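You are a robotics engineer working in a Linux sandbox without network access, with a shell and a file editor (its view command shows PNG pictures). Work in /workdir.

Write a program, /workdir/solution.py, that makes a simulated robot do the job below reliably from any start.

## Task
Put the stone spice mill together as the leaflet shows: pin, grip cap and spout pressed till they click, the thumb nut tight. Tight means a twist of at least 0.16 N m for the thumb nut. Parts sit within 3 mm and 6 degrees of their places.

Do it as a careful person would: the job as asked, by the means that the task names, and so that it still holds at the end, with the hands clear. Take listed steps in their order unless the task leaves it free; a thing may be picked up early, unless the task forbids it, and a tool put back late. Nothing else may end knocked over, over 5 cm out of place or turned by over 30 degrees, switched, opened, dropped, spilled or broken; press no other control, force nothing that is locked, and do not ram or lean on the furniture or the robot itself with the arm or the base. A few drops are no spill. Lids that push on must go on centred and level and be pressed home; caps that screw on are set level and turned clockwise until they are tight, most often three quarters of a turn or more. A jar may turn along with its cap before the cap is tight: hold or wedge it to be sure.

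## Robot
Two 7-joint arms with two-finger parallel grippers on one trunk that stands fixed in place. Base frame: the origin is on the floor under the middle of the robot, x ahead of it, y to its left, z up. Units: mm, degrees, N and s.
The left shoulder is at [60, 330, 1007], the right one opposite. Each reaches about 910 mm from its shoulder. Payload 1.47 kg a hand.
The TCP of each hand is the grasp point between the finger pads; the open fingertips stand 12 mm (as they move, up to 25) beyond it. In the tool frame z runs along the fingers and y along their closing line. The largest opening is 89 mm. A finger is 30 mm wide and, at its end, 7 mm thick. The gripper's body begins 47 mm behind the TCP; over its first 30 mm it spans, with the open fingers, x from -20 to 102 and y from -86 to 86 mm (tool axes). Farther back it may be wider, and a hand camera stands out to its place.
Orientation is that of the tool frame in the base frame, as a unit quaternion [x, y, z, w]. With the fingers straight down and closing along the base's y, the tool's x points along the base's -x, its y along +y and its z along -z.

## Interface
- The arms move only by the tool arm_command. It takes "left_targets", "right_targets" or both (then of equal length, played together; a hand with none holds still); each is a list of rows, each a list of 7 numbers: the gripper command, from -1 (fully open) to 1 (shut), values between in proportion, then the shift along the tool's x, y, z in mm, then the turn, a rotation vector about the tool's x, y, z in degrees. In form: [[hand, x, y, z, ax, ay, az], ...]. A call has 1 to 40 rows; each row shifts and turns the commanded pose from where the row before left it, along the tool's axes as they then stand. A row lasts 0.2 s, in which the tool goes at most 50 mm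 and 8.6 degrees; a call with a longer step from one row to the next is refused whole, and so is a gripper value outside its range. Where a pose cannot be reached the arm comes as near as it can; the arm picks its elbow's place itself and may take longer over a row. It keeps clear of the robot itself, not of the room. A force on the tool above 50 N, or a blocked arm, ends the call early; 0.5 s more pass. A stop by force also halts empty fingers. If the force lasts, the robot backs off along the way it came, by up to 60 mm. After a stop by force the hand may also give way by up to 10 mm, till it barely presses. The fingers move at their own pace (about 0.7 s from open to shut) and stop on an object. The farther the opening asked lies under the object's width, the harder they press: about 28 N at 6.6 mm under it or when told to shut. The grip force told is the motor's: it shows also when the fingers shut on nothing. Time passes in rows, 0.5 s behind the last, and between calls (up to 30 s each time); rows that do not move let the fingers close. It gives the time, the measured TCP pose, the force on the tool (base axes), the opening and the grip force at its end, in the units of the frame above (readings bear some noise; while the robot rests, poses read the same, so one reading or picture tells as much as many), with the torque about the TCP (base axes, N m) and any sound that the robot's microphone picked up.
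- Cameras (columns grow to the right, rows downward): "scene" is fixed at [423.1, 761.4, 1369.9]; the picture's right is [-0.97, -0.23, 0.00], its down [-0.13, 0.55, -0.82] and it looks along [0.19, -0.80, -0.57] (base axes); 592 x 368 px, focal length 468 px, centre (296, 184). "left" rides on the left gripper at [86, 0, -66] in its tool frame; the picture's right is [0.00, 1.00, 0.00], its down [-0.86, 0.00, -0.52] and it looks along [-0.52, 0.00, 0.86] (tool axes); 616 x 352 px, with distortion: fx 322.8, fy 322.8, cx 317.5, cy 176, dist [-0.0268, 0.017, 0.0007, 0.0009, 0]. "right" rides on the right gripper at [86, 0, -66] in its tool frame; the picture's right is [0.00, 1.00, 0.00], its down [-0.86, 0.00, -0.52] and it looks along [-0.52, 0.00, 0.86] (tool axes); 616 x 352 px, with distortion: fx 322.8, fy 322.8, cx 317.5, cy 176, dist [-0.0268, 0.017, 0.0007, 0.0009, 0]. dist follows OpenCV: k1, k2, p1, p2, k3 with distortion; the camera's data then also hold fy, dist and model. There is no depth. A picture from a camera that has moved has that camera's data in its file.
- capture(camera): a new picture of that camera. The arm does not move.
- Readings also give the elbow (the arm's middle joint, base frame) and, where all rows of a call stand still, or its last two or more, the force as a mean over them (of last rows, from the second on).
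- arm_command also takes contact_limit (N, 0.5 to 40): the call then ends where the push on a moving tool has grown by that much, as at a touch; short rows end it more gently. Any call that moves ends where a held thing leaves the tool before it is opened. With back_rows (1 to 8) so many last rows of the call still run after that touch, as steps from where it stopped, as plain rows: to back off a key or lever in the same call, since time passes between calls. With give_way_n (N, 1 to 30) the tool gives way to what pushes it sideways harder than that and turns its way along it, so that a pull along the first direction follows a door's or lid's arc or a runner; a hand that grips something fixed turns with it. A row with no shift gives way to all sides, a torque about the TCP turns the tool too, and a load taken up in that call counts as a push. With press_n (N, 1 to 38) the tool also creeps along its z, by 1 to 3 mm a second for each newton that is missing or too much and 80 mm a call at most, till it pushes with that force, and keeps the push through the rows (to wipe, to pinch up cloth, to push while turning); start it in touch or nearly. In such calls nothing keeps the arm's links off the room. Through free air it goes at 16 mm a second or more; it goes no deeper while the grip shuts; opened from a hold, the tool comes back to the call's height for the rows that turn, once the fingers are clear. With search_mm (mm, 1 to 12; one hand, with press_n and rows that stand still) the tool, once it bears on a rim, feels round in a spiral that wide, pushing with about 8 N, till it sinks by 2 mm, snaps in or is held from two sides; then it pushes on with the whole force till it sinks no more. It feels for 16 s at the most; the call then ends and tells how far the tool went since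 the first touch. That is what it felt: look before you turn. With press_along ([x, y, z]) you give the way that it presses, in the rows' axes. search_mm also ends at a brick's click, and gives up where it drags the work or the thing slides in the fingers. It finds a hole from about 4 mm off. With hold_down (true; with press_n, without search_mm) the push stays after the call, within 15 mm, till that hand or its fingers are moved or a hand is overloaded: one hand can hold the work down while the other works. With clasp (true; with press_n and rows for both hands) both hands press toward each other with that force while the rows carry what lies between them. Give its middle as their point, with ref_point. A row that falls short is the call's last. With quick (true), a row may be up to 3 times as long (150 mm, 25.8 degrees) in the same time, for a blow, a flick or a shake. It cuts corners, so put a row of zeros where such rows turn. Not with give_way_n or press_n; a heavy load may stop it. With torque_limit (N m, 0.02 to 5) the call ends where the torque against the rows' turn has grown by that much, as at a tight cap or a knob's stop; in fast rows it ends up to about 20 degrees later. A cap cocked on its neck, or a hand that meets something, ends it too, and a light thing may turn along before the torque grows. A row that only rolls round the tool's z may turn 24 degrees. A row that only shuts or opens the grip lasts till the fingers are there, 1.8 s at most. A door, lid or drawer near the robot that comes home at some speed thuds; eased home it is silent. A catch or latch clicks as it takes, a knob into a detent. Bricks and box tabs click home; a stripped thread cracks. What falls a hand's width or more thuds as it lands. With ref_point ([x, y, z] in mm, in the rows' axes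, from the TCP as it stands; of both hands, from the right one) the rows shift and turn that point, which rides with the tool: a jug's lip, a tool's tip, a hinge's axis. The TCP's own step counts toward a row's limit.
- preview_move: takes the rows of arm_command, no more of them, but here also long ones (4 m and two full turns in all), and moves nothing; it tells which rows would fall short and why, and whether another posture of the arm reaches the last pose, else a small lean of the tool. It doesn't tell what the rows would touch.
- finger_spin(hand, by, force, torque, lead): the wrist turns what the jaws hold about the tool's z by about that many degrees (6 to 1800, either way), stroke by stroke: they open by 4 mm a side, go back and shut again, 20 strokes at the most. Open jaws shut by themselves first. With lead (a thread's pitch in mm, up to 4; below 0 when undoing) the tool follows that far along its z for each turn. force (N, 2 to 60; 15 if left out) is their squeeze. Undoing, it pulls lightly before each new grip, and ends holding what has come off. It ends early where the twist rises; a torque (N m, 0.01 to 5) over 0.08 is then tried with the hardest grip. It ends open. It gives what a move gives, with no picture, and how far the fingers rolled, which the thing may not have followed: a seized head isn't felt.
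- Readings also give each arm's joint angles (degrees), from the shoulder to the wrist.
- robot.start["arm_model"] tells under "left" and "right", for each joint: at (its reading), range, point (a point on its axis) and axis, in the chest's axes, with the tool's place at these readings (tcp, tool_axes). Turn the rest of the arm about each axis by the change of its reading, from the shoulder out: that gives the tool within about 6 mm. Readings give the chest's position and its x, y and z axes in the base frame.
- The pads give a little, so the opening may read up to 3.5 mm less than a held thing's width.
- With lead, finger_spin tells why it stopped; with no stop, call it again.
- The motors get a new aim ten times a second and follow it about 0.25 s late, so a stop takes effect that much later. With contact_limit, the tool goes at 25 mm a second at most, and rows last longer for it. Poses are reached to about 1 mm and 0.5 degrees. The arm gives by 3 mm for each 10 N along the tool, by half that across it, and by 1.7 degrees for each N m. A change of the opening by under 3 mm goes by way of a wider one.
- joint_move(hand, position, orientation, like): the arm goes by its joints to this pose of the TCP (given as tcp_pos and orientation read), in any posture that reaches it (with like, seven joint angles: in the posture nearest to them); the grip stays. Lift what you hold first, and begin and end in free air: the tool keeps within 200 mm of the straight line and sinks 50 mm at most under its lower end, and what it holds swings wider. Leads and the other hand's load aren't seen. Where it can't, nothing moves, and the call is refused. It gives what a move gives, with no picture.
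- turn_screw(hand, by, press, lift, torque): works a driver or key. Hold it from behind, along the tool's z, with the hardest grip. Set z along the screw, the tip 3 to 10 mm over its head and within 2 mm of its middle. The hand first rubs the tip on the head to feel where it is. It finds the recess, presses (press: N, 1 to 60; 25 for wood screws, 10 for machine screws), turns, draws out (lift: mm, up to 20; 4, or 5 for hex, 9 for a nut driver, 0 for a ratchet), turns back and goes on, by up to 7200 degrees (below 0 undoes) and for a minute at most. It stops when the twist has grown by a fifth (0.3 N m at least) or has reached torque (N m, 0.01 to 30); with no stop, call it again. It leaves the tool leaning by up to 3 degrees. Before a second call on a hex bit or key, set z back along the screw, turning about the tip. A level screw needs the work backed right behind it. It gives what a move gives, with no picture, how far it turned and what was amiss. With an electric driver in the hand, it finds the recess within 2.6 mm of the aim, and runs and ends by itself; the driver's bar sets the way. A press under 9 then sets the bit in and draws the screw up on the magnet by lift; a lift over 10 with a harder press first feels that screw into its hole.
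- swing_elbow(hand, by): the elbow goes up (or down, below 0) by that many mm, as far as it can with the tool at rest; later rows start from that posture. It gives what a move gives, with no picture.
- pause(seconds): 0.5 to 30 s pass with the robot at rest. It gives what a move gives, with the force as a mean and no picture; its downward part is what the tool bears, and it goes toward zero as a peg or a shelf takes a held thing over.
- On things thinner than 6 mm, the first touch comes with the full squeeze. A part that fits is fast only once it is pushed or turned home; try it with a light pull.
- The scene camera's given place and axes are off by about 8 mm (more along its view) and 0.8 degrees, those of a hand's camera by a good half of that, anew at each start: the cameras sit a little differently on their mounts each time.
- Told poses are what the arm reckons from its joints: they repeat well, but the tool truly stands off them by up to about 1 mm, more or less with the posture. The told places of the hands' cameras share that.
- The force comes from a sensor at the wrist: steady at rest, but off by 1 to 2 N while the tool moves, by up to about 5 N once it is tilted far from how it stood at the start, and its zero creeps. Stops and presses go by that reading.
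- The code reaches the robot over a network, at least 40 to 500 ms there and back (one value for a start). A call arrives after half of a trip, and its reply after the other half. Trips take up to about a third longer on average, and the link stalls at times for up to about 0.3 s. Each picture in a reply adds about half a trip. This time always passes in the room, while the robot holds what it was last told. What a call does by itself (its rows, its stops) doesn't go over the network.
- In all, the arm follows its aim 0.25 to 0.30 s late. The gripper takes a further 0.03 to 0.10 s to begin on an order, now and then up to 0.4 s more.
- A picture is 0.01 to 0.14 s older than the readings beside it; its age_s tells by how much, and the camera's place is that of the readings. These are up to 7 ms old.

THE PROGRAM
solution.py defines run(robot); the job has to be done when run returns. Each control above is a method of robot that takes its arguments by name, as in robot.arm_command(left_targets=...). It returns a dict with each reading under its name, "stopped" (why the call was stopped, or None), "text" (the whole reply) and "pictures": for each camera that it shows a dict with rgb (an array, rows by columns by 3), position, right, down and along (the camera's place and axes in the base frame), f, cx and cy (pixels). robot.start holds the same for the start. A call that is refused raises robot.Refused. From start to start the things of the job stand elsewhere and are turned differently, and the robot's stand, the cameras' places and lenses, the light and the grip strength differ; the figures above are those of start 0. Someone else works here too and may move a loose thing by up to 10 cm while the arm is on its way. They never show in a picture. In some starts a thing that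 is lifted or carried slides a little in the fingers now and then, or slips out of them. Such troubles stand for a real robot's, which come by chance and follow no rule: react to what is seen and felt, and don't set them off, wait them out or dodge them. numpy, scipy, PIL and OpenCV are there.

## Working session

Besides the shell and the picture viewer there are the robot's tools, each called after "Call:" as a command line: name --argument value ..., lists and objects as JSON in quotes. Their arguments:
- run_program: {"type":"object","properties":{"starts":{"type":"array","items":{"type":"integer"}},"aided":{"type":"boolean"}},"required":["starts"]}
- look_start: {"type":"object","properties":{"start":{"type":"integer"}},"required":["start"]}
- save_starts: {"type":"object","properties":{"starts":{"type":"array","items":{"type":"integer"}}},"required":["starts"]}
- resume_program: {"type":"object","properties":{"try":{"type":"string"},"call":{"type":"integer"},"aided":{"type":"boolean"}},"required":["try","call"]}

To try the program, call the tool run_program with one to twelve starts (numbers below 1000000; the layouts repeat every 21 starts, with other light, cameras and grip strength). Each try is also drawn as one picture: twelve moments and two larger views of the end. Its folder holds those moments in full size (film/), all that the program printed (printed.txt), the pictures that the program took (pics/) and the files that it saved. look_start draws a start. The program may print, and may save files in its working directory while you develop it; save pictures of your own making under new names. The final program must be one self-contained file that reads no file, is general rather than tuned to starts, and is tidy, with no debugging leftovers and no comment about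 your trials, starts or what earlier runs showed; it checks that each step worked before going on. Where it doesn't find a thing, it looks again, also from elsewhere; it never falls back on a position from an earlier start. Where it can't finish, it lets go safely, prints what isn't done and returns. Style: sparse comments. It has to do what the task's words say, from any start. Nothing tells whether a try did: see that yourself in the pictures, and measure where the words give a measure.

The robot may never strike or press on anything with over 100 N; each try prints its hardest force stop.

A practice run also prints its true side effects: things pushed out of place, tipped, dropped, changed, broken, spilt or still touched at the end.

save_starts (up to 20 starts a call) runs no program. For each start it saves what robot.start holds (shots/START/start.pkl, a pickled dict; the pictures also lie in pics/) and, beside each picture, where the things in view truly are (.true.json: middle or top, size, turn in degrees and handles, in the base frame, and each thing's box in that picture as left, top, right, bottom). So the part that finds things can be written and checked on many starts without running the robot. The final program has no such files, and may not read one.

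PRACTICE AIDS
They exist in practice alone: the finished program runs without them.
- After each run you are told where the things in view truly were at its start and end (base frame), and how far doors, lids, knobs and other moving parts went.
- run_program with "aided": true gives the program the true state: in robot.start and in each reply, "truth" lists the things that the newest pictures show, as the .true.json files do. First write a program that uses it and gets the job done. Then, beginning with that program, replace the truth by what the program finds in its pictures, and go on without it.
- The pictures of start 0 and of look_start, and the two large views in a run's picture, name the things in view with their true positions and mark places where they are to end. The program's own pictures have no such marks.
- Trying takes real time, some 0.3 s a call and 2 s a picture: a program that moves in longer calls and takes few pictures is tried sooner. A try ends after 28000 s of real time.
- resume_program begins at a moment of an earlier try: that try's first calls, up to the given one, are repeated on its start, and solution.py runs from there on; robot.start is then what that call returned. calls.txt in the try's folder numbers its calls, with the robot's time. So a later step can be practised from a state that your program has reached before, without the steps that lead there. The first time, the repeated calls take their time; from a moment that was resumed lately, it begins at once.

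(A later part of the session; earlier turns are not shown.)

```bash
cd /workdir/dev; wc -l *.py; cat 50_job.py
```

```text
   322 10_geom.py
   273 20_sight.py
    67 22_shapes.py
   396 24_scene.py
   217 30_hand.py
   247 40_plan.py
   570 50_job.py
    48 ba.py
    53 base0.py
    39 bench.py
    13 c1.py
     9 c2.py
    48 c3.py
     4 c4.py
     8 c5.py
    48 dbg.py
    33 drop.py
    14 e1.py
     4 ed.py
    74 ex1.py
    28 ex2.py
    43 ex3.py
    23 ex4.py
    28 ex5.py
    22 ex6.py
    57 exh.py
    53 feas.py
    21 k1.py
    39 lib.py
    24 map.py
    12 mont.py
    38 off.py
    32 prof.py
    10 pw.py
     9 sv.py
     7 t1.py
    20 t10.py
    21 t11.py
    16 t12.py
    27 t13.py
    20 t14.py
     6 t15.py
    52 t16.py
    14 t17.py
    12 t18.py
    10 t19.py
    64 t2.py
    10 t20.py
    16 t21.py
     7 t22.py
    23 t23.py
     9 t24.py
     7 t25.py
    37 t26.py
    16 t27.py
     6 t28.py
     9 t29.py
    29 t3.py
     5 t30.py
    21 t31.py
    11 t32.py
    10 t33.py
     8 t34.py
    17 t35.py
    17 t36.py
     7 t37.py
    20 t38.py
    15 t39.py
    30 t4.py
    14 t40.py
    14 t41.py
    12 t42.py
    31 t43.py
    15 t44.py
    16 t45.py
    32 t5.py
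    25 t6.py
     8 t7.py
    16 t8.py
     7 t9.py
     7 v1.py
  3722 total


LOOSE = ("stone", "rest", "cup", "sieve", "spout", "bar", "grip", "cap", "nut", "spacer", "pin", "steel", "leather")
CLICKS = {"pin": (0, 0, 76), "cap": (0, 0, 19), "spout": (-8, 0, 3)}
FAINT = {"pin": 0.1, "steel": 0.15, "stone": 0.35}
TABLE_GUESS, NUT_TRAVEL, NUT_PITCH = 730.0, 7.5, 1.25
STONE_PLAY, STONE_WEIGHT = np.array([1.1, 0.6, 3.5]), 7.0


class Job:
    def __init__(self, robot):
        self.robot, self.scene = robot, Scene(TABLE_GUESS)
        self.hands = [Hand(robot, name, self.scene) for name in ("left", "right")]
        self.planner = Planner(self.scene, self.hands)
        self.placed, self.done = set(), set()

    def use(self, hand):
        for other in self.hands:
            if other is not hand or abs(hand.joints[2]) > 60 or abs(hand.joints[0]) > 120:
                other.park()
        return hand

    def lose(self, name):
        """Forgets where a thing is, and what was done with it."""
        for part in () if name == "base" else (name, *self.scene.riders(name)):
            self.scene.take(part)
            self.placed.discard(part)
            self.done.discard(part)
        raise Trouble(f"the {TITLES[name]} is not where it should be")

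    def overlook(self, hand, x, y):
        hand.parked = False
        hand.move(Frame([x, hand.side * y, TABLE_GUESS + 320], attitude(0, 31)), step=40, rest=3)
        return hand.look()

    def survey(self):
        """Looks over the table with both hands, calibrates their cameras, and finds everything."""
        scene, seen, fingers = self.scene, {}, {}
        for hand in self.hands:
            seen[hand] = [self.overlook(hand, 400, 200), self.overlook(hand, 600, 220)]
            fingers[hand] = seen[hand][-1:]
            for width in (45, 8):
                hand.open_to(width, 6)
                fingers[hand].append(hand.look())
            hand.asked = FULL_OPEN
            seen[hand].append(self.overlook(hand, 780, 180))
            hand.park()
            calibrate(hand, fingers[hand])
            hand.table_tint = table_tint(seen[hand], scene.table_z)
        sure, mill = scene.find_mill([seen[hand][k] for k in (1, 2, 0) for hand in self.hands])
        for hand in self.hands:
            if sure < 0.3:
                seen[hand] += [self.overlook(hand, x, y) for x, y in ((640, 400), (690, 50), (490, 50))]
                hand.park()
                sure, mill = scene.find_mill(seen[hand][3:])
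        LOG("mill", round(sure, 2))
        if sure < 0.3:
            raise Trouble("the mill is not in sight")
        views = sum(seen.values(), [])
        scene.table_z = np.mean([calibrate(hand, fingers[hand], seen[hand], mill).p[2] for hand in self.hands]) + 0.4
        scene.put("base", refine(views, "base", Frame([*mill.p[:2], scene.table_z], mill.R), [2, 2, 0, 0, 0, 2]))
        scene.find_table(views)
        sure, leaflet = scene.find_leaflet(views)
        if sure > 0.6:
            scene.put("leaflet", leaflet)
        for group in (LOOSE[:2], LOOSE[2:]):
            for least, name in product((0.45, 0.28), group):
                if name not in scene.things:
                    scene.find(views, name, least)
            for name in [name for name in group if name not in scene.things]:
                with suppress(Trouble):
                    self.search(name)
        LOG("survey", round(scene.table_z, 1), ERR(scene))

    def view_of(self, name, spot, shift, lowest):
        """A picture of a spot, shifted to the side, from as low as is safe with the named thing anywhere below."""
        scene, solids, options = self.scene, self.scene.solids(), []
        for hand, height in product(self.hands, range(lowest, 351, 40)):
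            heading = hand.radial(spot)
            place = spot * LEVEL + spin(heading) @ [-70, shift, scene.table_z + height]
            tool = hand.within_reach(Frame(place, attitude(heading, 31)))
            close = max(0, 20 + SHAPES[name].high[2] - scene.gap(hand.balls(tool, FULL_OPEN), solids))
            options.append((height + 10 * close + np.linalg.norm(spot - hand.shoulder) + 150 * hand.parked, hand, tool))
        _, hand, tool = min(options, key=first)
        self.use(hand).asked = FULL_OPEN
        hand.travel(tool)
        return hand.look()

    def sightings(self, name):
        """Looks where a thing was last seen, then over the whole table, and checks each lead from two sides."""
        scene, checked = self.scene, []
        centre = np.append(scene.corners.mean(0), scene.table_z)
        last = scene.last_seen.get(name, centre)
        spots = [centre + 0.6 * (np.append(p, scene.table_z) - centre)
                 for p in (*scene.corners, *(scene.corners + np.roll(scene.corners, 1, 0)) / 2)]
        for spot in [last, *sorted(spots, key=lambda p: np.linalg.norm(p - last))]:
            wide = self.view_of(name, spot, 0, 230)
            self.follow_others(wide, name)
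            leads = [at @ SHAPES[name].middle for sure, at in scene.locate([wide], name, True)[:3] if sure > 0.2]
            LOG("glimpse", name, [p.round() for p in leads])
            for lead in leads + [spot] * (spot is last):
                if all(np.linalg.norm((lead - other)[:2]) > 35 for other in checked):
                    checked.append(lead)
                    views = [self.view_of(name, lead, shift, 130) for shift in (-100, 100)] + [wide]
                    for sure, at in scene.locate(views, name, True, lead)[:1]:
                        LOG("checked", name, round(sure, 2), at.p.round(1), round(at.tilt), POSE(name, at), "wide", SHOT(wide))
                        yield sure, at, views

    def search(self, name):
        scene, best = self.scene, (0, None, None)
        for sighting in self.sightings(name):
            best = max(best, sighting, key=first)
            if best[0] > 0.32:
                break
        if best[0] < 0.22:
            raise Trouble(f"the {TITLES[name]} is not in sight")
        scene.note(best[2], name, best[1])
        if scene.near_seat(name, scene.things[name], 15 if name == "stone" else 6):
            self.seated(name, name not in (*CLICKS, "nut", "stone"))

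    def seated(self, name, fits):
        self.scene.carriers[name] = "stone" if name == "bar" else SEATS[name][0]
        self.placed.add(name)
        if fits:
            self.done.add(name)

    def follow_mill(self, view):
        """Measures the mill anew; tells whether it is still about where it was."""
        scene, before = self.scene, self.scene.things["base"]
        found, sure = None, -1
        for rise in (0, -1.5, 1.5):
            if sure < 0.68:
                guess = Frame([*before.p[:2], scene.table_z + rise], before.R)
                found, sure = max((found, sure), scene.track(view, "base", guess, within=10, height=0.5), key=itemgetter(1))
        LOG(" mill", (found.p - before.p).round(1), round(wrap(found.yaw - before.yaw), 1), round(sure, 2), OFF("base", found))
        if sure < 0.35 or apron(view, found) < -0.3:
            return False
        scene.put("base", found)
        return True

    def find_mill(self, hand):
        """Looks for the mill from high above where it was, and once more from farther back if in doubt."""
        scene, best, middle = self.scene, (0, None), self.scene.things["base"].p + 90 * UP
        heading = hand.radial(middle)
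        R = spin(heading - hand.tool.heading) @ hand.tool.R if hand.part else attitude(heading, 31)
        eye = Frame(R=R) @ hand.mount
        for ahead in (0.12, 0.3):
            ray = eye.R @ [0, -ahead, 1]
            hand.travel(hand.within_reach(Frame(middle + 340 * ray / ray[2] - eye.p, R)))
            view = hand.look()
            if hand.part:
                view.ignore_load()
            best = max(best, scene.find_mill([view]), key=first)
            LOG(" mill found", round(best[0], 2), best[1] and (best[1].p - scene.things["base"].p).round(1), best[1] and OFF("base", best[1]))
            if best[0] > 0.45:
                break
        if best[0] < 0.3:
            raise Trouble("the mill is not in sight")
        scene.put("base", best[1])

    def follow_seat(self, view, name):
        """Measures the mill and the part of it that the named one goes on."""
        scene = self.scene
        if not self.follow_mill(view):
            return False
        if name == "bar":
            self.stone_error(view)
        elif SEATS[name][0] == "stone":
            stone = scene.things["stone"]
            bar, sure = scene.track(view, "bar", scene.things["bar"], within=1, swing=9)
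            slack = wrap(bar.yaw - stone.yaw, 180)
            LOG(" on bar", round(slack, 1), round(sure, 2), OFF("stone", stone))
            if sure > 0.25:
                scene.put("stone", stone @ Frame(R=spin(slack - np.clip(slack, -0.7, 0.7))))
                scene.things["bar"] = Frame(scene.things["bar"].p, bar.R)
        elif name == "sieve":
            cup, sure = scene.track(view, "cup", scene.things["cup"], within=3)
            LOG(" on cup", (cup.p - scene.things["cup"].p).round(1), round(sure, 2), OFF("cup", cup))
            if sure > 0.3:
                scene.put("cup", cup)
        return True

    def follow_others(self, view, skip):
        for name in LOOSE:
            if name in self.scene.things and name not in self.placed and name != skip and not self.scene.carriers.get(name):
                sure, share = judge([view], name, self.scene.things[name], self.scene.screens(name))
                if share > 0.8 and sure < 0.2 and self.scene.track(view, name, self.scene.things[name])[1] < 0.25:
                    LOG(" lost sight of", name)
                    self.scene.find([view], name)

    def close_on(self, name, grasp):
        """Measures a thing from just above, goes down and shuts the fingers on it."""
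        scene, hand, at = self.scene, self.use(grasp.hand), self.scene.things[name]
        hold, hand.asked, fallen = grasp.tool.inverse @ at, grasp.opening, at.tilt > 6
        heights = (at @ SHAPES[name].points)[:, 2] - (at @ grasp.point)[2]
        hand.travel(hand.within_reach(grasp.tool + max(self.planner.rise(name, at), heights.max() + 15) * UP, FULL_SPAN))
        if abs(hand.joints[0]) > 145:
            raise Trouble(f"the {hand.name} arm is too cramped")
        view = hand.look()
        found, sure = scene.track(view, name, at, swing=12 if name == "stone" else 6 * (name in KEYED or fallen))
        LOG(" pick", name, (found.p - at.p).round(1), round(wrap(found.yaw - at.yaw), 1), round(sure, 2), POSE(name, found) if fallen else OFF(name, found))
        if sure < FAINT.get(name, 0.2):
            self.lose(name)
        scene.put(name, found)
        self.follow_others(view, name)
        tool = found @ hold.inverse
        if scene.gap(hand.balls(tool, hand.asked), self.planner.obstacles(name, at)) < -0.5:
            raise Trouble(f"the way to the {TITLES[name]} is blocked")
        hand.descend(tool - 2.5 * grasp.shallow * UP, limit=3)
        if hand.tool.p[2] > tool.p[2] + (5 if fallen else 2.5):
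            self.lose(name)
        hand.open_to(0, 3)
        LOG(" shut", hand.width, (hand.tool.p - tool.p).round(1), hand.force)
        if not max(0.8, grasp.width - 4.5 - 3 * fallen) < hand.width < grasp.width + 3 + 4 * fallen:
            self.lose(name)
        return hand, centred(hand.tool.inverse @ found, hold, grasp.point)

    def take_hold(self, name, grasp):
        hand, hand.hold = self.close_on(name, grasp)
        hand.part, hand.span, hand.sag = name, hand.width, 0
        self.scene.take(name)
        self.placed.discard(name)
        return hand

    def slide(self, move):
        """Draws the stone or the mill along the table."""
        scene, name = self.scene, move.name
        hand, hold = self.close_on(name, move.grasp)
        before = scene.things[name]
        hand.move(Frame(hand.aim.p + (move.stop @ hold.inverse.p - hand.aim.p) * LEVEL, move.stop.R @ hold.R.T), 4, rest=2)
        LOG(" slid", name, hand.force, hand.torque, hand.width, hand.stopped)
        after = hand.tool @ hold
        scene.put(name, Frame([*after.p[:2], before.p[2]], spin(after.yaw)))
        hand.asked = move.grasp.opening
        hand.move(hand.within_reach(hand.aim + 75 * UP, FULL_SPAN), 12, wait=3, rest=2)
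        if name == "base":
            return self.find_mill(hand)
        found, sure = scene.track(hand.look(), name, scene.things[name], within=15, swing=24)
        LOG(" slid to", (found.p - scene.things[name].p).round(1), round(wrap(found.yaw - after.yaw)), round(sure, 2), OFF(name, found))
        scene.put(name, found)
        if sure < 0.55:
            scene.take(name)

    def has_slid(self, hand, view):
        """Checks how the part sits in the fingers."""
        name, held = hand.part, hand.tool @ hand.hold
        if name == "stone" and fit_stone(view, held, 6, 8, ())[1] < 0.25:
            raise Trouble("the top stone hangs askew in the fingers")
        found, sure = plumb(view, name, held, np.arange(-24, 13, 1.5), ())
        LOG(" held", name, (found.p - held.p).round(1), round(sure, 2), round(judge([view], name, held)[0], 2), OFF(name, held), XY(view, name, held))
        if name in (*FAINT, "leather") or abs(found.p[2] - held.p[2]) < 2.5 or sure < max(0.35, judge([view], name, held)[0] + 0.12):
            return False
        hand.hold = hand.tool.inverse @ refine([view], name, found, [0.5, 0.5, 2, 0.5, 0.5, name in KEYED])
        return True

    def hover(self, hand, stop=None):
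        """Brings the held part over its seat or the stop, as the picture there shows both; gives the frame to let go in."""
        scene, name, measured = self.scene, hand.part, False
        for _ in range(5):
            goal = stop or scene.seat(name)
            place = self.planner.landing(name, hand, hand.hold, hand.span + 1.5, goal).place
< truncated lines 345-352 >
...    return place
            view.ignore_load()
            if not self.follow_seat(view, name) and not measured:
                self.find_mill(hand)
                measured = True
                continue
            place = scene.seat(name) @ goal.inverse @ place
            if np.linalg.norm((place.p - hand.tool @ hand.hold.p) * LEVEL) < 6:
                return place
        raise Trouble(f"the place for the {TITLES[name]} could not be measured")

    def release(self, hand, at, rise):
        name, hand.part = hand.part, None
        hand.asked = hand.span + 1.5 + ROOM_TO_RELEASE
        self.scene.put(name, at)
        hand.move(hand.within_reach(hand.aim + rise * UP, FULL_SPAN), 12, wait=2, rest=2)

    def set_aside(self, hand, stop):
        name, place = hand.part, self.hover(hand, stop)
        drop = place.p[2] - stop.p[2]
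        hand.descend(place @ hand.hold.inverse - (0 if drop else 4) * UP, (4,), limit=3)
        LOG(" aside", name, round(place.tilt), (hand.tool @ hand.hold.p - place.p).round(1), hand.force)
        self.release(hand, Frame(stop.p, place.R), height_of(name, place) + 15)

    def lower(self, hand, place):
        """Takes the held part down to its place, feeling for the way where it bears; tells whether it got there."""
        name, hand.clicked = hand.part, False
        drop, goal = place.p[2] - self.scene.seat(name).p[2], place @ hand.hold.inverse
        beyond, near = 0 if drop > 1 else 2.5, 5 if name in CLICKS else 2.5

        def short():
            return hand.tool.p[2] - goal.p[2]

        hand.descend(goal - beyond * UP, (beyond, SEATS[name][2] - drop + beyond))
        LOG(" down", name, (hand.tool.p - goal.p).round(1), hand.force, hand.clicked)
        if name == "stone":
            return short() < 40
        if name == "sieve" and short() >= near:
            hand.press(8, search_mm=4)
            LOG(" felt", (hand.tool.p - goal.p).round(1), hand.force, hand.clicked)
            return short() < 1.8
        if name in ("leather", "grip") and short() < SEATS[name][2] - drop - 6:
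            if short() > near:
                hand.descend(goal, limit=7)
            return True
        for spiral in (2 if name in ("leather", "grip") else 4, 4, 4):
            if short() < (near if name == "cap" else 2.5) or hand.clicked:
                break
            if name == "bar" and short() < 13:
                wiggle = [[*1.2 * spin(a)[0], 0, 0, 2.5 * np.sin(np.radians(a / 2.5))] for a in range(0, 901, 45)]
                hand.press(4, [moved(hand.aim, change, Frame(hand.tool @ hand.hold.p)) for change in wiggle])
            else:
                hand.press(8, search_mm=spiral)
            LOG(" felt", (hand.tool.p - goal.p).round(1), hand.force, hand.clicked)
        for force in (12, 18) if name in CLICKS and short() < near else ():
            if not hand.clicked:
                hand.press(force)
                LOG(" pressed", force, (hand.tool.p - goal.p).round(1), hand.force, hand.clicked)
        return hand.clicked or short() < near

    def insert(self, hand):
        """Fits the held part; the sieve gets one go for each grasp, as a miss tips it in the fingers."""
        scene, name = self.scene, hand.part
        for _ in range(1 if name == "sieve" else 2):
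            place = self.hover(hand)
            if self.lower(hand, place):
                return self.leave(hand, Frame([*place.p[:2], scene.seat(name).p[2]], place.R))
            hand.rise(scene.seat(name).p[2] + SEATS[name][2] + 22 - (hand.tool @ hand.hold).p[2])
        if name == "bar":
            self.done.discard("stone")
        raise Trouble(f"the {TITLES[name]} does not go on")

    def leave(self, hand, at):
        """Lets go of a part on its seat, and looks whether it stays there."""
        scene, name = self.scene, hand.part
        if name == "stone":
            at = self.centre_stone(hand)
        elif name == "cap" and hand.clicked:
            self.turn_stone_back(hand)
            at = scene.seat(name)
        astray = (hand.tool @ hand.hold.p - at.p) * LEVEL
        self.release(hand, at, SEATS[name][2] + 25)
        self.seated(name, False)
        view = hand.look()
        self.follow_mill(view)
        if name == "stone":
            fits = (abs(self.stone_error(view)) < STONE_PLAY).all()
        else:
            found, sure = max((plumb(view, name, scene.things[name] + share * astray, np.arange(-3, 4, 1.5), scene.screens(name))
                               for share in (0, 0.5, 1)), key=itemgetter(1))
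            LOG(" placed", name, (found.p - scene.things[name].p).round(1), round(sure, 2), OFF(name, scene.things[name]))
            fits = hand.clicked if name in CLICKS else name != "nut"
            if sure < FAINT.get(name, 0.2) and not hand.clicked:
                self.lose(name)
        if fits:
            self.done.add(name)

    def stone_error(self, view):
        """Measures the stone on the mill: how far it is off along its slot, across it, and in yaw."""
        scene = self.scene
        found, sure = scene.track(view, "stone", scene.things["stone"], within=4, swing=6)
        if sure > FAINT["stone"]:
            scene.put("stone", found)
        error = scene.seat("stone").inverse @ scene.things["stone"]
        LOG(" stone", error.p[:2].round(2), round(error.yaw, 1), round(sure, 2), OFF("stone", found))
        return np.append(error.p[:2], error.yaw)

    def centre_stone(self, hand):
        """Nudges the held stone until its eye is centred on the pin, as the drive bar needs it; gives its frame."""
        scene, floor = self.scene, hand.aim.p[2] - 1
        for ease in np.linspace(0.5, 1, 9):
            view, held = hand.look(), hand.tool @ hand.hold
            scene.put("stone", Frame([*held.p[:2], scene.seat("stone").p[2]], spin(held.yaw)))
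            self.follow_mill(view)
            error, at = self.stone_error(view), scene.things.pop("stone")
            hand.hold = hand.tool.inverse @ at
            if (abs(error) < ease * STONE_PLAY).all() or ease == 1:
                return at
            seat = scene.seat("stone")
            goal = Frame(seat.p, at.R if abs(error[2]) < 1.5 else seat.R) @ hand.hold.inverse
            goal.p[2] = floor
            hand.follow([hand.aim + 3 * UP, goal + 3 * UP, goal + 3 * UP, goal + UP, goal], rest=1)

    def turn_stone_back(self, hand):
        """Turns the stone by its capped peg to where the leaflet shows it, with some more for the arm's give."""
        stone = self.scene.things["stone"]
        error = wrap(self.scene.seat("stone").yaw - stone.yaw)
        if abs(error) > 3.5:
            angles = np.sign(error) * np.arange(1, abs(error) + 3)
            hand.follow([moved(hand.aim, [0, 0, 0, 0, 0, angle], Frame(stone.p)) for angle in angles], contact_limit=16)
            LOG(" turned back", round(error, 1), hand.force, hand.stopped)
            self.scene.put("stone", stone @ Frame(R=spin(error)))

    def poke(self, name):
        """Presses a part home with the shut fingertips."""
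        scene = self.scene
        point, solids = scene.things[name] @ CLICKS[name], scene.solids([name])
        poses = [(hand, grasp_at(point, 0, heading, lean), lean) for hand in self.hands for lean in (4, 8, 12, 18, 24)
                 for heading in (scene.things[name].yaw + np.arange(0, 360, 180 if name == "spout" else 15))]
        cost, hand, tool = min(((hand.strain(tool + (name == "spout") * 17 * UP, solids, 0, 30) + lean / 3, hand, tool) for hand, tool, lean in poses), key=first)
        if cost == np.inf:
            raise Trouble(f"no hand can press on the {TITLES[name]}")
        self.use(hand).asked = 0
        hand.travel(tool + 40 * UP)
        before = scene.things[name]
        if not self.follow_seat(hand.look(), name):
            return self.find_mill(hand)
        tool, hand.clicked = scene.things[name] @ before.inverse @ tool, False
        hand.descend(tool - 2 * UP, (4,))
        for force in (15, 28):
            if not hand.clicked:
                hand.press(force)
                LOG(" poked", force, (hand.tool.p - tool.p).round(1), hand.force, hand.clicked)
        home = hand.clicked or -2.5 < hand.tool.p[2] - tool.p[2] < 0.8
        hand.rise(40)
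        if not home:
            self.lose(name)
        self.done.add(name)

    def screw(self):
        """Runs the nut down stroke by stroke, then tightens it till the twist rises at once, time after time."""
        scene = self.scene
        hand, lean, start, end = self.planner.strokes(scene.seat("nut").p + 5 * UP)
        LOG("strokes", hand.name, lean, round(start), round(end))

        def pose(angle, pitch=NUT_PITCH):
            return grasp_at(scene.seat("nut").p + (5 - angle * pitch / 360) * UP, 27, start - angle, lean)

        def angle():
            return (start - hand.tool.heading + 20) % 360 - 20

        self.use(hand).asked = 27 + ROOM_TO_RELEASE
        hand.travel(pose(0) + 25 * UP)
        if not self.follow_mill(hand.look()):
            return self.find_mill(hand)
        hand.descend(pose(0))
        turned, stops, snug, stroke = 0, 0, False, start - end
        while stops < 6 and turned < 3600:
            if snug:
                hand.open_to(0, 4)
                while snug and stops < 6 and angle() < stroke - 16:
                    snug = hand.follow([pose(a) for a in np.arange(angle() + 4, stroke, 4)[:8]], torque_limit=0.28)
                    stops = snug * (stops + 1)
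                    LOG(" tighten", snug, round(angle(), 1), hand.width, hand.force, hand.torque)
            else:
                hand.asked = 22.5
                snug = hand.follow([pose(a) for a in np.linspace(0, stroke, int(stroke / 8) + 2)], wait=2, torque_limit=0.15)
            turned += max(angle(), 40)
            LOG(" stroke", round(turned), snug, hand.width, hand.force, hand.torque)
            if hand.width < 20:
                self.lose("nut")
            if stops < 6:
                hand.asked = 27 + ROOM_TO_RELEASE
                hand.follow([pose(a, 0) for a in np.linspace(angle(), 0, int(abs(angle()) / 20) + 2)], wait=2, rest=1, quick=True)
        fast = stops == 6 and hand.follow([hand.aim + height * UP for height in (1, 2, 3, 4)], contact_limit=4)
        hand.asked = 27 + ROOM_TO_RELEASE
        hand.move(hand.aim + 35 * UP, wait=2, rest=2)
        LOG(" fast", fast, hand.look() and OFF("nut", scene.seat("nut")))
        if not fast:
            raise Trouble("the thumb nut does not come tight")
        scene.put("nut", scene.seat("nut") - NUT_TRAVEL * UP)
        self.done.add("nut")

    def carry_out(self, move):
        if move.slide:
            return self.slide(move)
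        at = self.scene.things[move.name]
        hand = self.take_hold(move.name, move.grasp)
        unladen = hand.force[2]
        hand.rise(self.planner.rise(move.name, at), 8)
        if move.name == "stone" and unladen - hand.force[2] < STONE_WEIGHT / 2:
            hand.part = None
            raise Trouble("the top stone did not come up with the hand")
        if move.stop is None:
            return self.insert(hand)
        self.set_aside(hand, move.stop)
        if at.tilt > 6:
            self.scene.take(move.name)

    def advance(self, name):
        """Does the next thing that the part still needs."""
        scene = self.scene
        if name not in scene.things:
            self.search(name)
        elif name not in self.placed:
            move = self.planner.choose(name)
            if move.grasp is None:
                scene.take(name)
                raise Trouble(f"no hand can get at the {TITLES[name]}")
            self.carry_out(move)
        elif name == "stone":
            grasps = self.planner.grasps(name, scene.things[name])
            if not grasps:
                raise Trouble("no hand can centre the top stone")
            self.leave(self.take_hold(name, grasps[0]), None)
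        elif name == "nut":
            self.screw()
        else:
            self.poke(name)

    def put_down(self, hand):
        """Sets the held part on a free spot by touch, as it may hang lower in the fingers than is known."""
        name, held, best = hand.part, hand.tool @ hand.hold, Landing(np.inf, None)
        for spot, yaw in product(self.planner.free_spots(name, held.p), range(0, 360, 30)):
            if best.cost > 25:
                stop = posed(name, spin(yaw) @ (held.R if held.tilt > 6 else spin(held.yaw)), spot, self.scene.table_z)
                best = min(best, self.planner.landing(name, hand, hand.hold, hand.span + 1.5, stop), key=first)
        if best.place is None:
            raise Trouble(f"there is no room to put the {TITLES[name]} down")
        goal, hand.sag = best.place @ hand.hold.inverse, height_of(name, held)
        hand.travel(hand.within_reach(goal + (hand.sag + 15) * UP, FULL_SPAN))
        hand.descend(goal - 2 * UP, (2,), limit=3 + 0.7 * STONE_WEIGHT * (name == "stone"))
        LOG(" put down", name, (hand.tool.p - goal.p).round(1), hand.force)
        self.release(hand, best.place, hand.sag + 15)
        self.scene.take(name)

    def recover(self):
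        """Empties the hands safely and lifts them clear."""
        for hand in self.hands:
            if not hand.parked:
                if not hand.part and hand.asked < hand.width:
                    hand.open_to(min(hand.width + ROOM_TO_RELEASE, FULL_OPEN))
                hand.rise(np.clip(self.scene.table_z + 260 - hand.tool.p[2], 0, 90))
                if hand.part:
                    self.put_down(hand)

    def assemble(self):
        effort, shaken = Counter(), False
        while name := next((name for name in SEATS if name not in self.done), None):
            effort[name] += 1
            if effort[name] > 40:
                raise Trouble(f"the {TITLES[name]} could not be fitted")
            try:
                if shaken:
                    self.recover()
                    self.find_mill(self.use(min(self.hands, key=lambda hand: hand.parked)))
                shaken = False
                self.advance(name)
            except (Trouble, self.robot.Refused) as trouble:
                print(f"{TITLES[name]}: {trouble}")
                LOG("TROUBLE", name, trouble, WHERE(self, name))
                for hand in self.hands:
                    hand.mishaps += [hand.heading_for] * (not hand.parked)
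                effort[name] += 3
                shaken = True


def run(robot):
    job = Job(robot)
    try:
        job.survey()
        job.assemble()
    except Exception as trouble:
        print(f"Stopped: {trouble}.")
        LOG("STOPPED", __import__("traceback").format_exc()[-900:])
    with suppress(Trouble, robot.Refused):
        job.recover()
    for hand in job.hands:
        with suppress(Trouble, robot.Refused):
            hand.park()
    left = [TITLES[name] for name in SEATS if name not in job.done]
    print(f"Not done: {', '.join(left)}." if left else "The mill is assembled.")
```

```bash
cd /workdir/dev; cat 30_hand.py
```

```text
class Trouble(Exception):
    """A step did not work out as planned."""


class Hand:
    def __init__(self, robot, name, world):
        self.robot, self.name, self.world = robot, name, world
        self.side = 1 if name == "left" else -1
        start = robot.start
        self.shoulder = np.add(start["chest position"], start["arm_model"][name]["point"][0])
        self.asked, self.parked, self.clicked = FULL_OPEN, False, False
        self.part = self.hold = self.span = self.sag = self.table_tint = None
        self.mount, self.heading_for, self.mishaps = MOUNT, None, []
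        self.note(start)
        self.aim = self.tool

    def note(self, reply):
        place, orientation, self.force, self.torque, self.joints = (
            np.array(reply[f"{self.name}_{key}"], float) for key in ("tcp_pos", "orientation", "wrist_force", "torque", "joint angles"))
        self.tool = Frame(place, Rotation.from_quat(orientation).as_matrix())
        self.width, self.stopped = float(reply[f"{self.name}_gripper_width"]), reply.get("stopped")
        self.clicked |= bool(re.search("heard:.*(snap|click)", reply.get("text", "")))
        NOTE(self, reply)

    def look(self):
        reply = self.robot.capture(camera=self.name)
        SAVE(self, reply)
        return View(reply["pictures"][self.name], self)

    def radial(self, p):
        return np.degrees(np.arctan2(p[1] - self.shoulder[1], p[0] - self.shoulder[0]))

    def bearing(self, tool):
        return wrap(tool.heading - self.radial(tool.p))

    def stretch(self, tool):
        return np.linalg.norm(wrist_of(tool, self.shoulder)[0] - self.shoulder)

    def balls(self, tool, width, load=False):
        balls = [carried(tool, hand_balls(round(min(width, FULL_OPEN)))), arm_balls(tool, self.shoulder)]
        if load and self.part:
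            balls += [carried(tool @ self.hold - sag * UP, part_balls(self.part)) for sag in {0, self.sag}]
        return np.vstack(balls)

    def strain(self, tool, solids, width, rise):
        """How awkward a pose is that is reached from straight above; infinite where it cannot be had."""
        bearing, stretch = abs(self.bearing(tool)), max(self.stretch(tool), self.stretch(tool + rise * UP))
        if bearing > 130 or not 250 < stretch < FULL_SPAN:
            return np.inf
        gap = self.world.gap(self.balls(tool, width), solids)
        if gap < 1:
            return np.inf
        across = max(0, -self.side * tool.p[1] - 60) / 25
        repeats = sum(np.linalg.norm((tool.p - pose.p)[:2]) < 25 and np.sum(tool.R * pose.R) > 2.9 for pose in self.mishaps)
        return (2.5 * max(0, 5 - gap) + (bearing / 70) ** 2 + across + 6 * repeats
                + max(0, stretch - 600) / 15 + max(0, stretch - EASY_SPAN) + self.parked / 2)

    def line(self, a, b, step=30, swing=7):
        """Poses from a to b; the wrist rolls the way round that its last joint allows."""
        bearing = self.bearing(a)
        if a is self.aim:
            bearing = self.side * self.joints[6] + wrap(bearing - self.side * self.joints[6])
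        begin, end = self.radial(a.p) + bearing, self.radial(b.p) + self.bearing(b)
        if abs(wrap(end - begin)) < 10:
            end = begin + wrap(end - begin)
        start = spin(-begin) @ a.R
        lean = turn_of(start.T @ spin(-end) @ b.R)
        angle = abs(end - begin) + np.linalg.norm(lean)
        count = int(max(1, np.ceil(np.linalg.norm(b.p - a.p) / step), np.ceil(angle / swing)))
        return [Frame(a.p + (b.p - a.p) * t, spin(begin + (end - begin) * t) @ start @ turn(lean * t))
                for t in np.arange(1, count + 1) / count]

    def send(self, steps, **options):
        """Plays steps of the tool; tells whether they were stopped. Raises Trouble when the held part is gone."""
        rows = [[float(np.clip(1 - 2 * self.asked / FULL_OPEN, -1, 1)), *map(float, step)] for step in steps]
        for i in range(0, len(rows), 40):
            self.note(self.robot.arm_command(**{f"{self.name}_targets": rows[i:i + 40]}, **options))
            TRACE(self, rows[i:i + 40], options)
            if self.stopped:
                break
        if self.stopped or "press_n" in options or self.miss(self.aim) > 3:
            self.aim = self.tool
        elif np.any(steps):
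            trust = min(1, 0.3 + np.linalg.norm(np.array(steps)[:, :3], axis=1).sum() / 200)
            self.aim = self.aim + trust * (self.tool.p - self.aim.p)
        if self.part and self.width < self.span - 4.5:
            name, self.part = self.part, None
            self.world.last_seen[name] = self.tool.p
            raise Trouble(f"the {TITLES[name]} slipped out of the fingers")
        return bool(self.stopped)

    def follow(self, poses, wait=0, rest=0, **options):
        steps, most = [], 3 if options.get("quick") else 1
        for pose in poses:
            shift, swing = self.aim.R.T @ (pose.p - self.aim.p), turn_of(self.aim.R.T @ pose.R)
            count = int(max(1, np.ceil(np.linalg.norm(shift) / 45 / most), np.ceil(np.linalg.norm(swing) / 8.4 / most)))
            steps += [[*turn(swing * k / count).T @ shift / count, *swing / count] for k in range(count)]
            self.aim = pose
        return self.send([STILL] * wait + steps + [STILL] * rest, **options)

    def move(self, goal, step=15, **options):
        return self.follow(self.line(self.aim, goal, step), **options)

    def descend(self, goal, careful=(0,), limit=5):
        """Goes over the goal and straight down to it, slowly near the careful heights; tells whether it touched."""
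        height = self.aim.p[2] - goal.p[2]
        poses = self.line(self.aim, goal + height * UP, 4, 2)
        while height > 0:
            height = max(0, height - (1.5 if any(-3 < height - h < 7 for h in careful) else 4.5))
            poses.append(goal + height * UP)
        return self.follow(poses, contact_limit=limit)

    def press(self, force, poses=(), **options):
        return self.follow(poses, rest=5, press_n=force, press_along=(self.tool.R.T @ -UP).tolist(), **options)

    def rise(self, height, step=12):
        self.move(self.within_reach(self.aim + height * UP, FULL_SPAN), step, rest=2)

    def miss(self, goal):
        return np.linalg.norm(goal.p - self.tool.p) + np.linalg.norm(turn_of(goal.R.T @ self.tool.R))

    def open_to(self, width, rows=2):
        self.asked = width
        self.send([STILL] * rows)

    def within_reach(self, tool, span=EASY_SPAN):
        for _ in range(4):
            excess = self.stretch(tool) - span
            if excess <= 0:
                break
            tool = tool + (excess + 1) * unit((self.shoulder - tool.p) * LEVEL)
        return tool

    def ways(self, goal):
        """Ways to the goal, the lowest first; a part stays near the table till it is well inside the edge."""
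        here, low = self.aim, max(self.aim.p[2], goal.p[2])
        far = np.linalg.norm((goal.p - here.p)[:2]) > 50
        if far:
            low = max(low, self.world.table_z + (70 if self.part else 140))
        else:
            yield [here, goal]

        def raised(tool, height):
            return Frame([*tool.p[:2], low + height], tool.R)

        if self.part and far and here.p[2] < self.world.table_z + 130:
            held = (here @ self.hold).p
            if low < here.p[2] + 40:
                yield [here, raised(here, 0), raised(goal, 0), goal]
            for overs, spot in product(((0, 25), (70,)), self.world.lifting_spots(self.part, held, (goal @ self.hold).p)):
                for height, over in product((12, 35, 55), overs):
                    bend = here + (spot - held) * LEVEL + height * UP
                    top = raised(Frame(bend.p, goal.R), over)
                    if all(280 < self.stretch(t) < FULL_SPAN and abs(self.bearing(t)) < 135 for t in (bend, top)):
                        yield [here, here + height * UP, bend, top, raised(goal, over), goal]
        for height, back in [*product((0, 25, 50, 80, 120, 170, 230), [0]), *product((60, 150, 260), [120])]:
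            up = raised(here, height), raised(goal, height)
            inward = [t + back * unit((self.shoulder - t.p) * LEVEL) for t in up if back]
            yield [here, up[0], *inward, up[1], goal]
        for height, reach, angle in product((0, 80, 170), (90, 180), range(0, 360, 45)):
            aside, up = reach * spin(angle)[:, 0], (raised(here, height), raised(goal, height))
            yield [here, up[0], up[1] + aside, goal + aside, goal]
            yield [here, here + aside, up[0] + aside, up[1], goal]

    def path(self, stops, step, swing):
        span = max(EASY_SPAN, self.stretch(stops[0]), self.stretch(stops[-1]))
        return [self.within_reach(t, span + 0.5) for a, b in zip(stops, stops[1:]) if np.any(a.p != b.p) or b is stops[-1]
                for t in self.line(a, b, step, swing)]

    def route(self, goal):
        solids, width, best = self.world.solids(), max(self.width, self.asked), (-3, None)
        ends = [(t.p[:2], min(4, self.world.gap(self.balls(t, width, True), solids)) - 1) for t in (self.aim, goal)]
        for stops in self.ways(goal):
            slack = 0
            for t in self.path(stops, 12, 5):
                need = min(18, *[gap + 0.2 * np.linalg.norm(t.p[:2] - p) for p, gap in ends])
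                slack = min(slack, self.world.gap(self.balls(t, width, True), solids) - need)
                if slack <= best[0]:
                    break
            best = max(best, (slack, stops), key=first)
            if slack >= 0:
                break
        if best[1] is None:
            raise Trouble(f"the {self.name} hand has no free way")
        return best[1]

    def travel(self, goal):
        self.parked, self.heading_for, step = False, goal, 25 if self.part else 40
        poses = self.path(self.route(goal), step, 7)
        poses[-1:] = self.line(poses[-2] if len(poses) > 1 else self.aim, goal, step / 3, 3)
        if self.follow(poses, rest=2):
            raise Trouble(f"the {self.name} hand was stopped on its way")
        if self.miss(goal) > 3:
            self.move(goal, rest=2)
        if self.miss(goal) > 8:
            raise Trouble(f"the {self.name} hand fell short")

    def park(self):
        """Goes to the side, and there takes the arm's plain posture again; a cramped arm goes by its joints."""
        if self.parked:
            return
        home = Frame([350, self.side * 400, self.world.table_z + 300], attitude(0, 10))
        self.follow(self.path(self.route(home), 40, 7), rest=2)
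        for _ in range(12):
            if not self.stopped and self.tool.p[2] < home.p[2] - 50:
                self.rise(50)
        if self.stopped or self.tool.p[2] < home.p[2] - 110:
            raise Trouble(f"the {self.name} hand did not get out of the way")
        if max(abs(self.joints[0]) - 60, abs(self.joints[2])) > 25 or self.miss(home) > 8:
            self.note(self.robot.joint_move(
                hand=self.name, position=home.p.tolist(), orientation=Rotation.from_matrix(home.R).as_quat().tolist(),
                like=[-14, -46, 0, 146, 0, 70, -14]))
            TRACE(self, [], {"joint_move": 1})
            self.aim = self.tool
        self.parked = True
```

```bash
cd /workdir/dev; sed -n 268,290p 50_job.py; cat lg.sh; NOMILL=1 W=170 ./lg.sh 027 73 "pick nut" 40 0
```

```text
            if stop:
                return place
            view.ignore_load()
            if not self.follow_seat(view, name) and not measured:
                self.find_mill(hand)
                measured = True
                continue
            place = scene.seat(name) @ goal.inverse @ place
            if np.linalg.norm((place.p - hand.tool @ hand.hold.p) * LEVEL) < 6:
                return place
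        raise Trouble(f"the place for the {TITLES[name]} could not be measured")

    def release(self, hand, at, rise):
        name, hand.part = hand.part, None
        hand.asked = hand.span + 1.5 + ROOM_TO_RELEASE
        self.scene.put(name, at)
        hand.move(hand.within_reach(hand.aim + rise * UP, FULL_SPAN), 12, wait=2, rest=2)

    def set_aside(self, hand, stop):
        name, place = hand.part, self.hover(hand, stop)
        drop = place.p[2] - stop.p[2]
        hand.descend(place @ hand.hold.inverse - (0 if drop else 4) * UP, (4,), limit=3)
        LOG(" aside", name, round(place.tilt), (hand.tool @ hand.hold.p - place.p).round(1), hand.force)
#!/bin/bash
# lg.sh run start pattern lines [before]
sed 's/np.float64//g; s/array//g; s/  */ /g; s/\[ /[/g' /workdir/runs/$1_start$2/log.txt | grep -v " p9 find${NOMILL:+\| mill }" | grep -A$4 -B${5:-0} -m1 "$3" | cut -d' ' -f3- | cut -c1-${W:-130}
p32 pick nut [0.5 -0.7 0. ] 0.0 0.6 true[-0.9 -0.6 -0.5]
p32 shut 27.5 [0.5 0.5 0.1] [0.3 0.2 0.3]
p33 held nut [-0. -0. -1.6] 0.45 0.44 true[-1. -0.4 -2.5] tilt1 xy[0.2 -0.2] 0.48
p33 down nut [0.5 -0.1 3.6] [0.5 0.3 0.4] False
p33 felt [-0. -0.5 3.3] [9.9 8.4 4.2] False
p33 felt [1.4 0.1 2.9] [2.3 6.5 4.3] False
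p33 felt [1.7 0.6 2.8] [-0.3 -0.8 0.9] False
p34 held nut [-0. -0. -0.1] 0.39 0.39 true[-1.2 -0.9 -2. ] tilt2 xy[-0.5 -0.4] 0.50
p34 down nut [0.6 0.7 23.7] [0. -0.3 -1.4] False
p34 felt [-1.2 1.8 1.5] [2.9 -3.5 7.8] False
p35 placed nut [-0.5 1.7 1.4] 0.53 true[-0.5 0.7 0.4] tilt1
p35 strokes left 0 69 -41
p36 stroke 110 False 27.5 [-0.2 1.4 0.2] [0.09 -0.15 -0.02]
p36 stroke 220 False 27.5 [-0.4 0.2 0.5] [0.03 -0.1 -0.02]
p36 stroke 330 False 27.9 [0. 0.8 0.3] [0.17 -0.14 -0.01]
p36 stroke 440 False 27.5 [-0.2 0.6 0. ] [0.17 -0.13 -0.01]
p36 stroke 550 False 27.5 [-0.2 0.7 2.9] [0.09 -0.13 -0.01]
p36 stroke 660 False 27.9 [0. 1. 0.2] [0.15 -0.12 -0.01]
p36 stroke 770 False 27.2 [0.2 0.8 0.2] [0.19 -0.12 -0.01]
p36 stroke 880 False 27.5 [-0.2 0.2 0.4] [0.15 -0.1 -0.02]
p36 stroke 991 False 27.9 [0.2 1. 0.5] [0.18 -0.14 -0.02]
p36 stroke 1101 False 27.2 [-0.1 0.9 0.3] [0.18 -0.14 -0.01]
p36 stroke 1211 False 27.5 [0.4 1.3 0.4] [0.13 -0.14 -0.01]
p36 stroke 1321 False 27.9 [-0.5 0.3 0.3] [0.1 -0.09 -0.01]
p36 stroke 1432 False 27.2 [-0.3 0.7 0.6] [0.16 -0.13 -0.02]
p36 stroke 1543 False 27.5 [0.3 0.5 0.2] [0.07 -0.09 -0.01]
p36 stroke 1653 False 27.9 [-0.4 0.6 0.2] [0.01 -0.12 -0.02]
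p36 stroke 1764 False 27.2 [-0.3 0.3 0.2] [0.1 -0.13 -0.02]
p36 stroke 1875 False 27.5 [-0.5 0. 0.5] [0.07 -0.12 -0.02]
p36 stroke 1985 False 27.9 [-0.6 -0.1 2.7] [0.05 -0.09 -0.01]
p36 stroke 2096 False 27.2 [-0.5 0.2 2.8] [0.02 -0.05 -0.02]
p36 stroke 2206 False 27.5 [0.6 1. 0.3] [0.14 -0.1 -0.02]
p36 stroke 2317 False 27.9 [-0.4 0.2 0.3] [0.03 -0.09 -0.02]
p36 stroke 2428 False 27.2 [0. 0.5 0.5] [0.04 -0.07 -0.02]
p36 stroke 2538 False 27.5 [-0.4 0. 0.2] [0.03 -0.07 -0.03]
p36 stroke 2649 False 27.9 [-0.1 0.7 0.4] [0.12 -0.13 -0.02]
p36 stroke 2760 False 27.2 [0.5 1. 0. ] [0.16 -0.07 -0.01]
p36 stroke 2871 False 27.5 [-0.2 0.9 2.8] [0.09 -0.14 -0.02]
p36 stroke 2981 False 27.9 [-0.7 -0.5 0.2] [0.06 -0.12 -0.02]
p36 stroke 3092 False 27.2 [-0.2 0.4 0.3] [0.05 -0.09 -0.02]
p36 stroke 3203 False 27.5 [0.1 0.7 1.1] [0.08 -0.12 -0.01]
```

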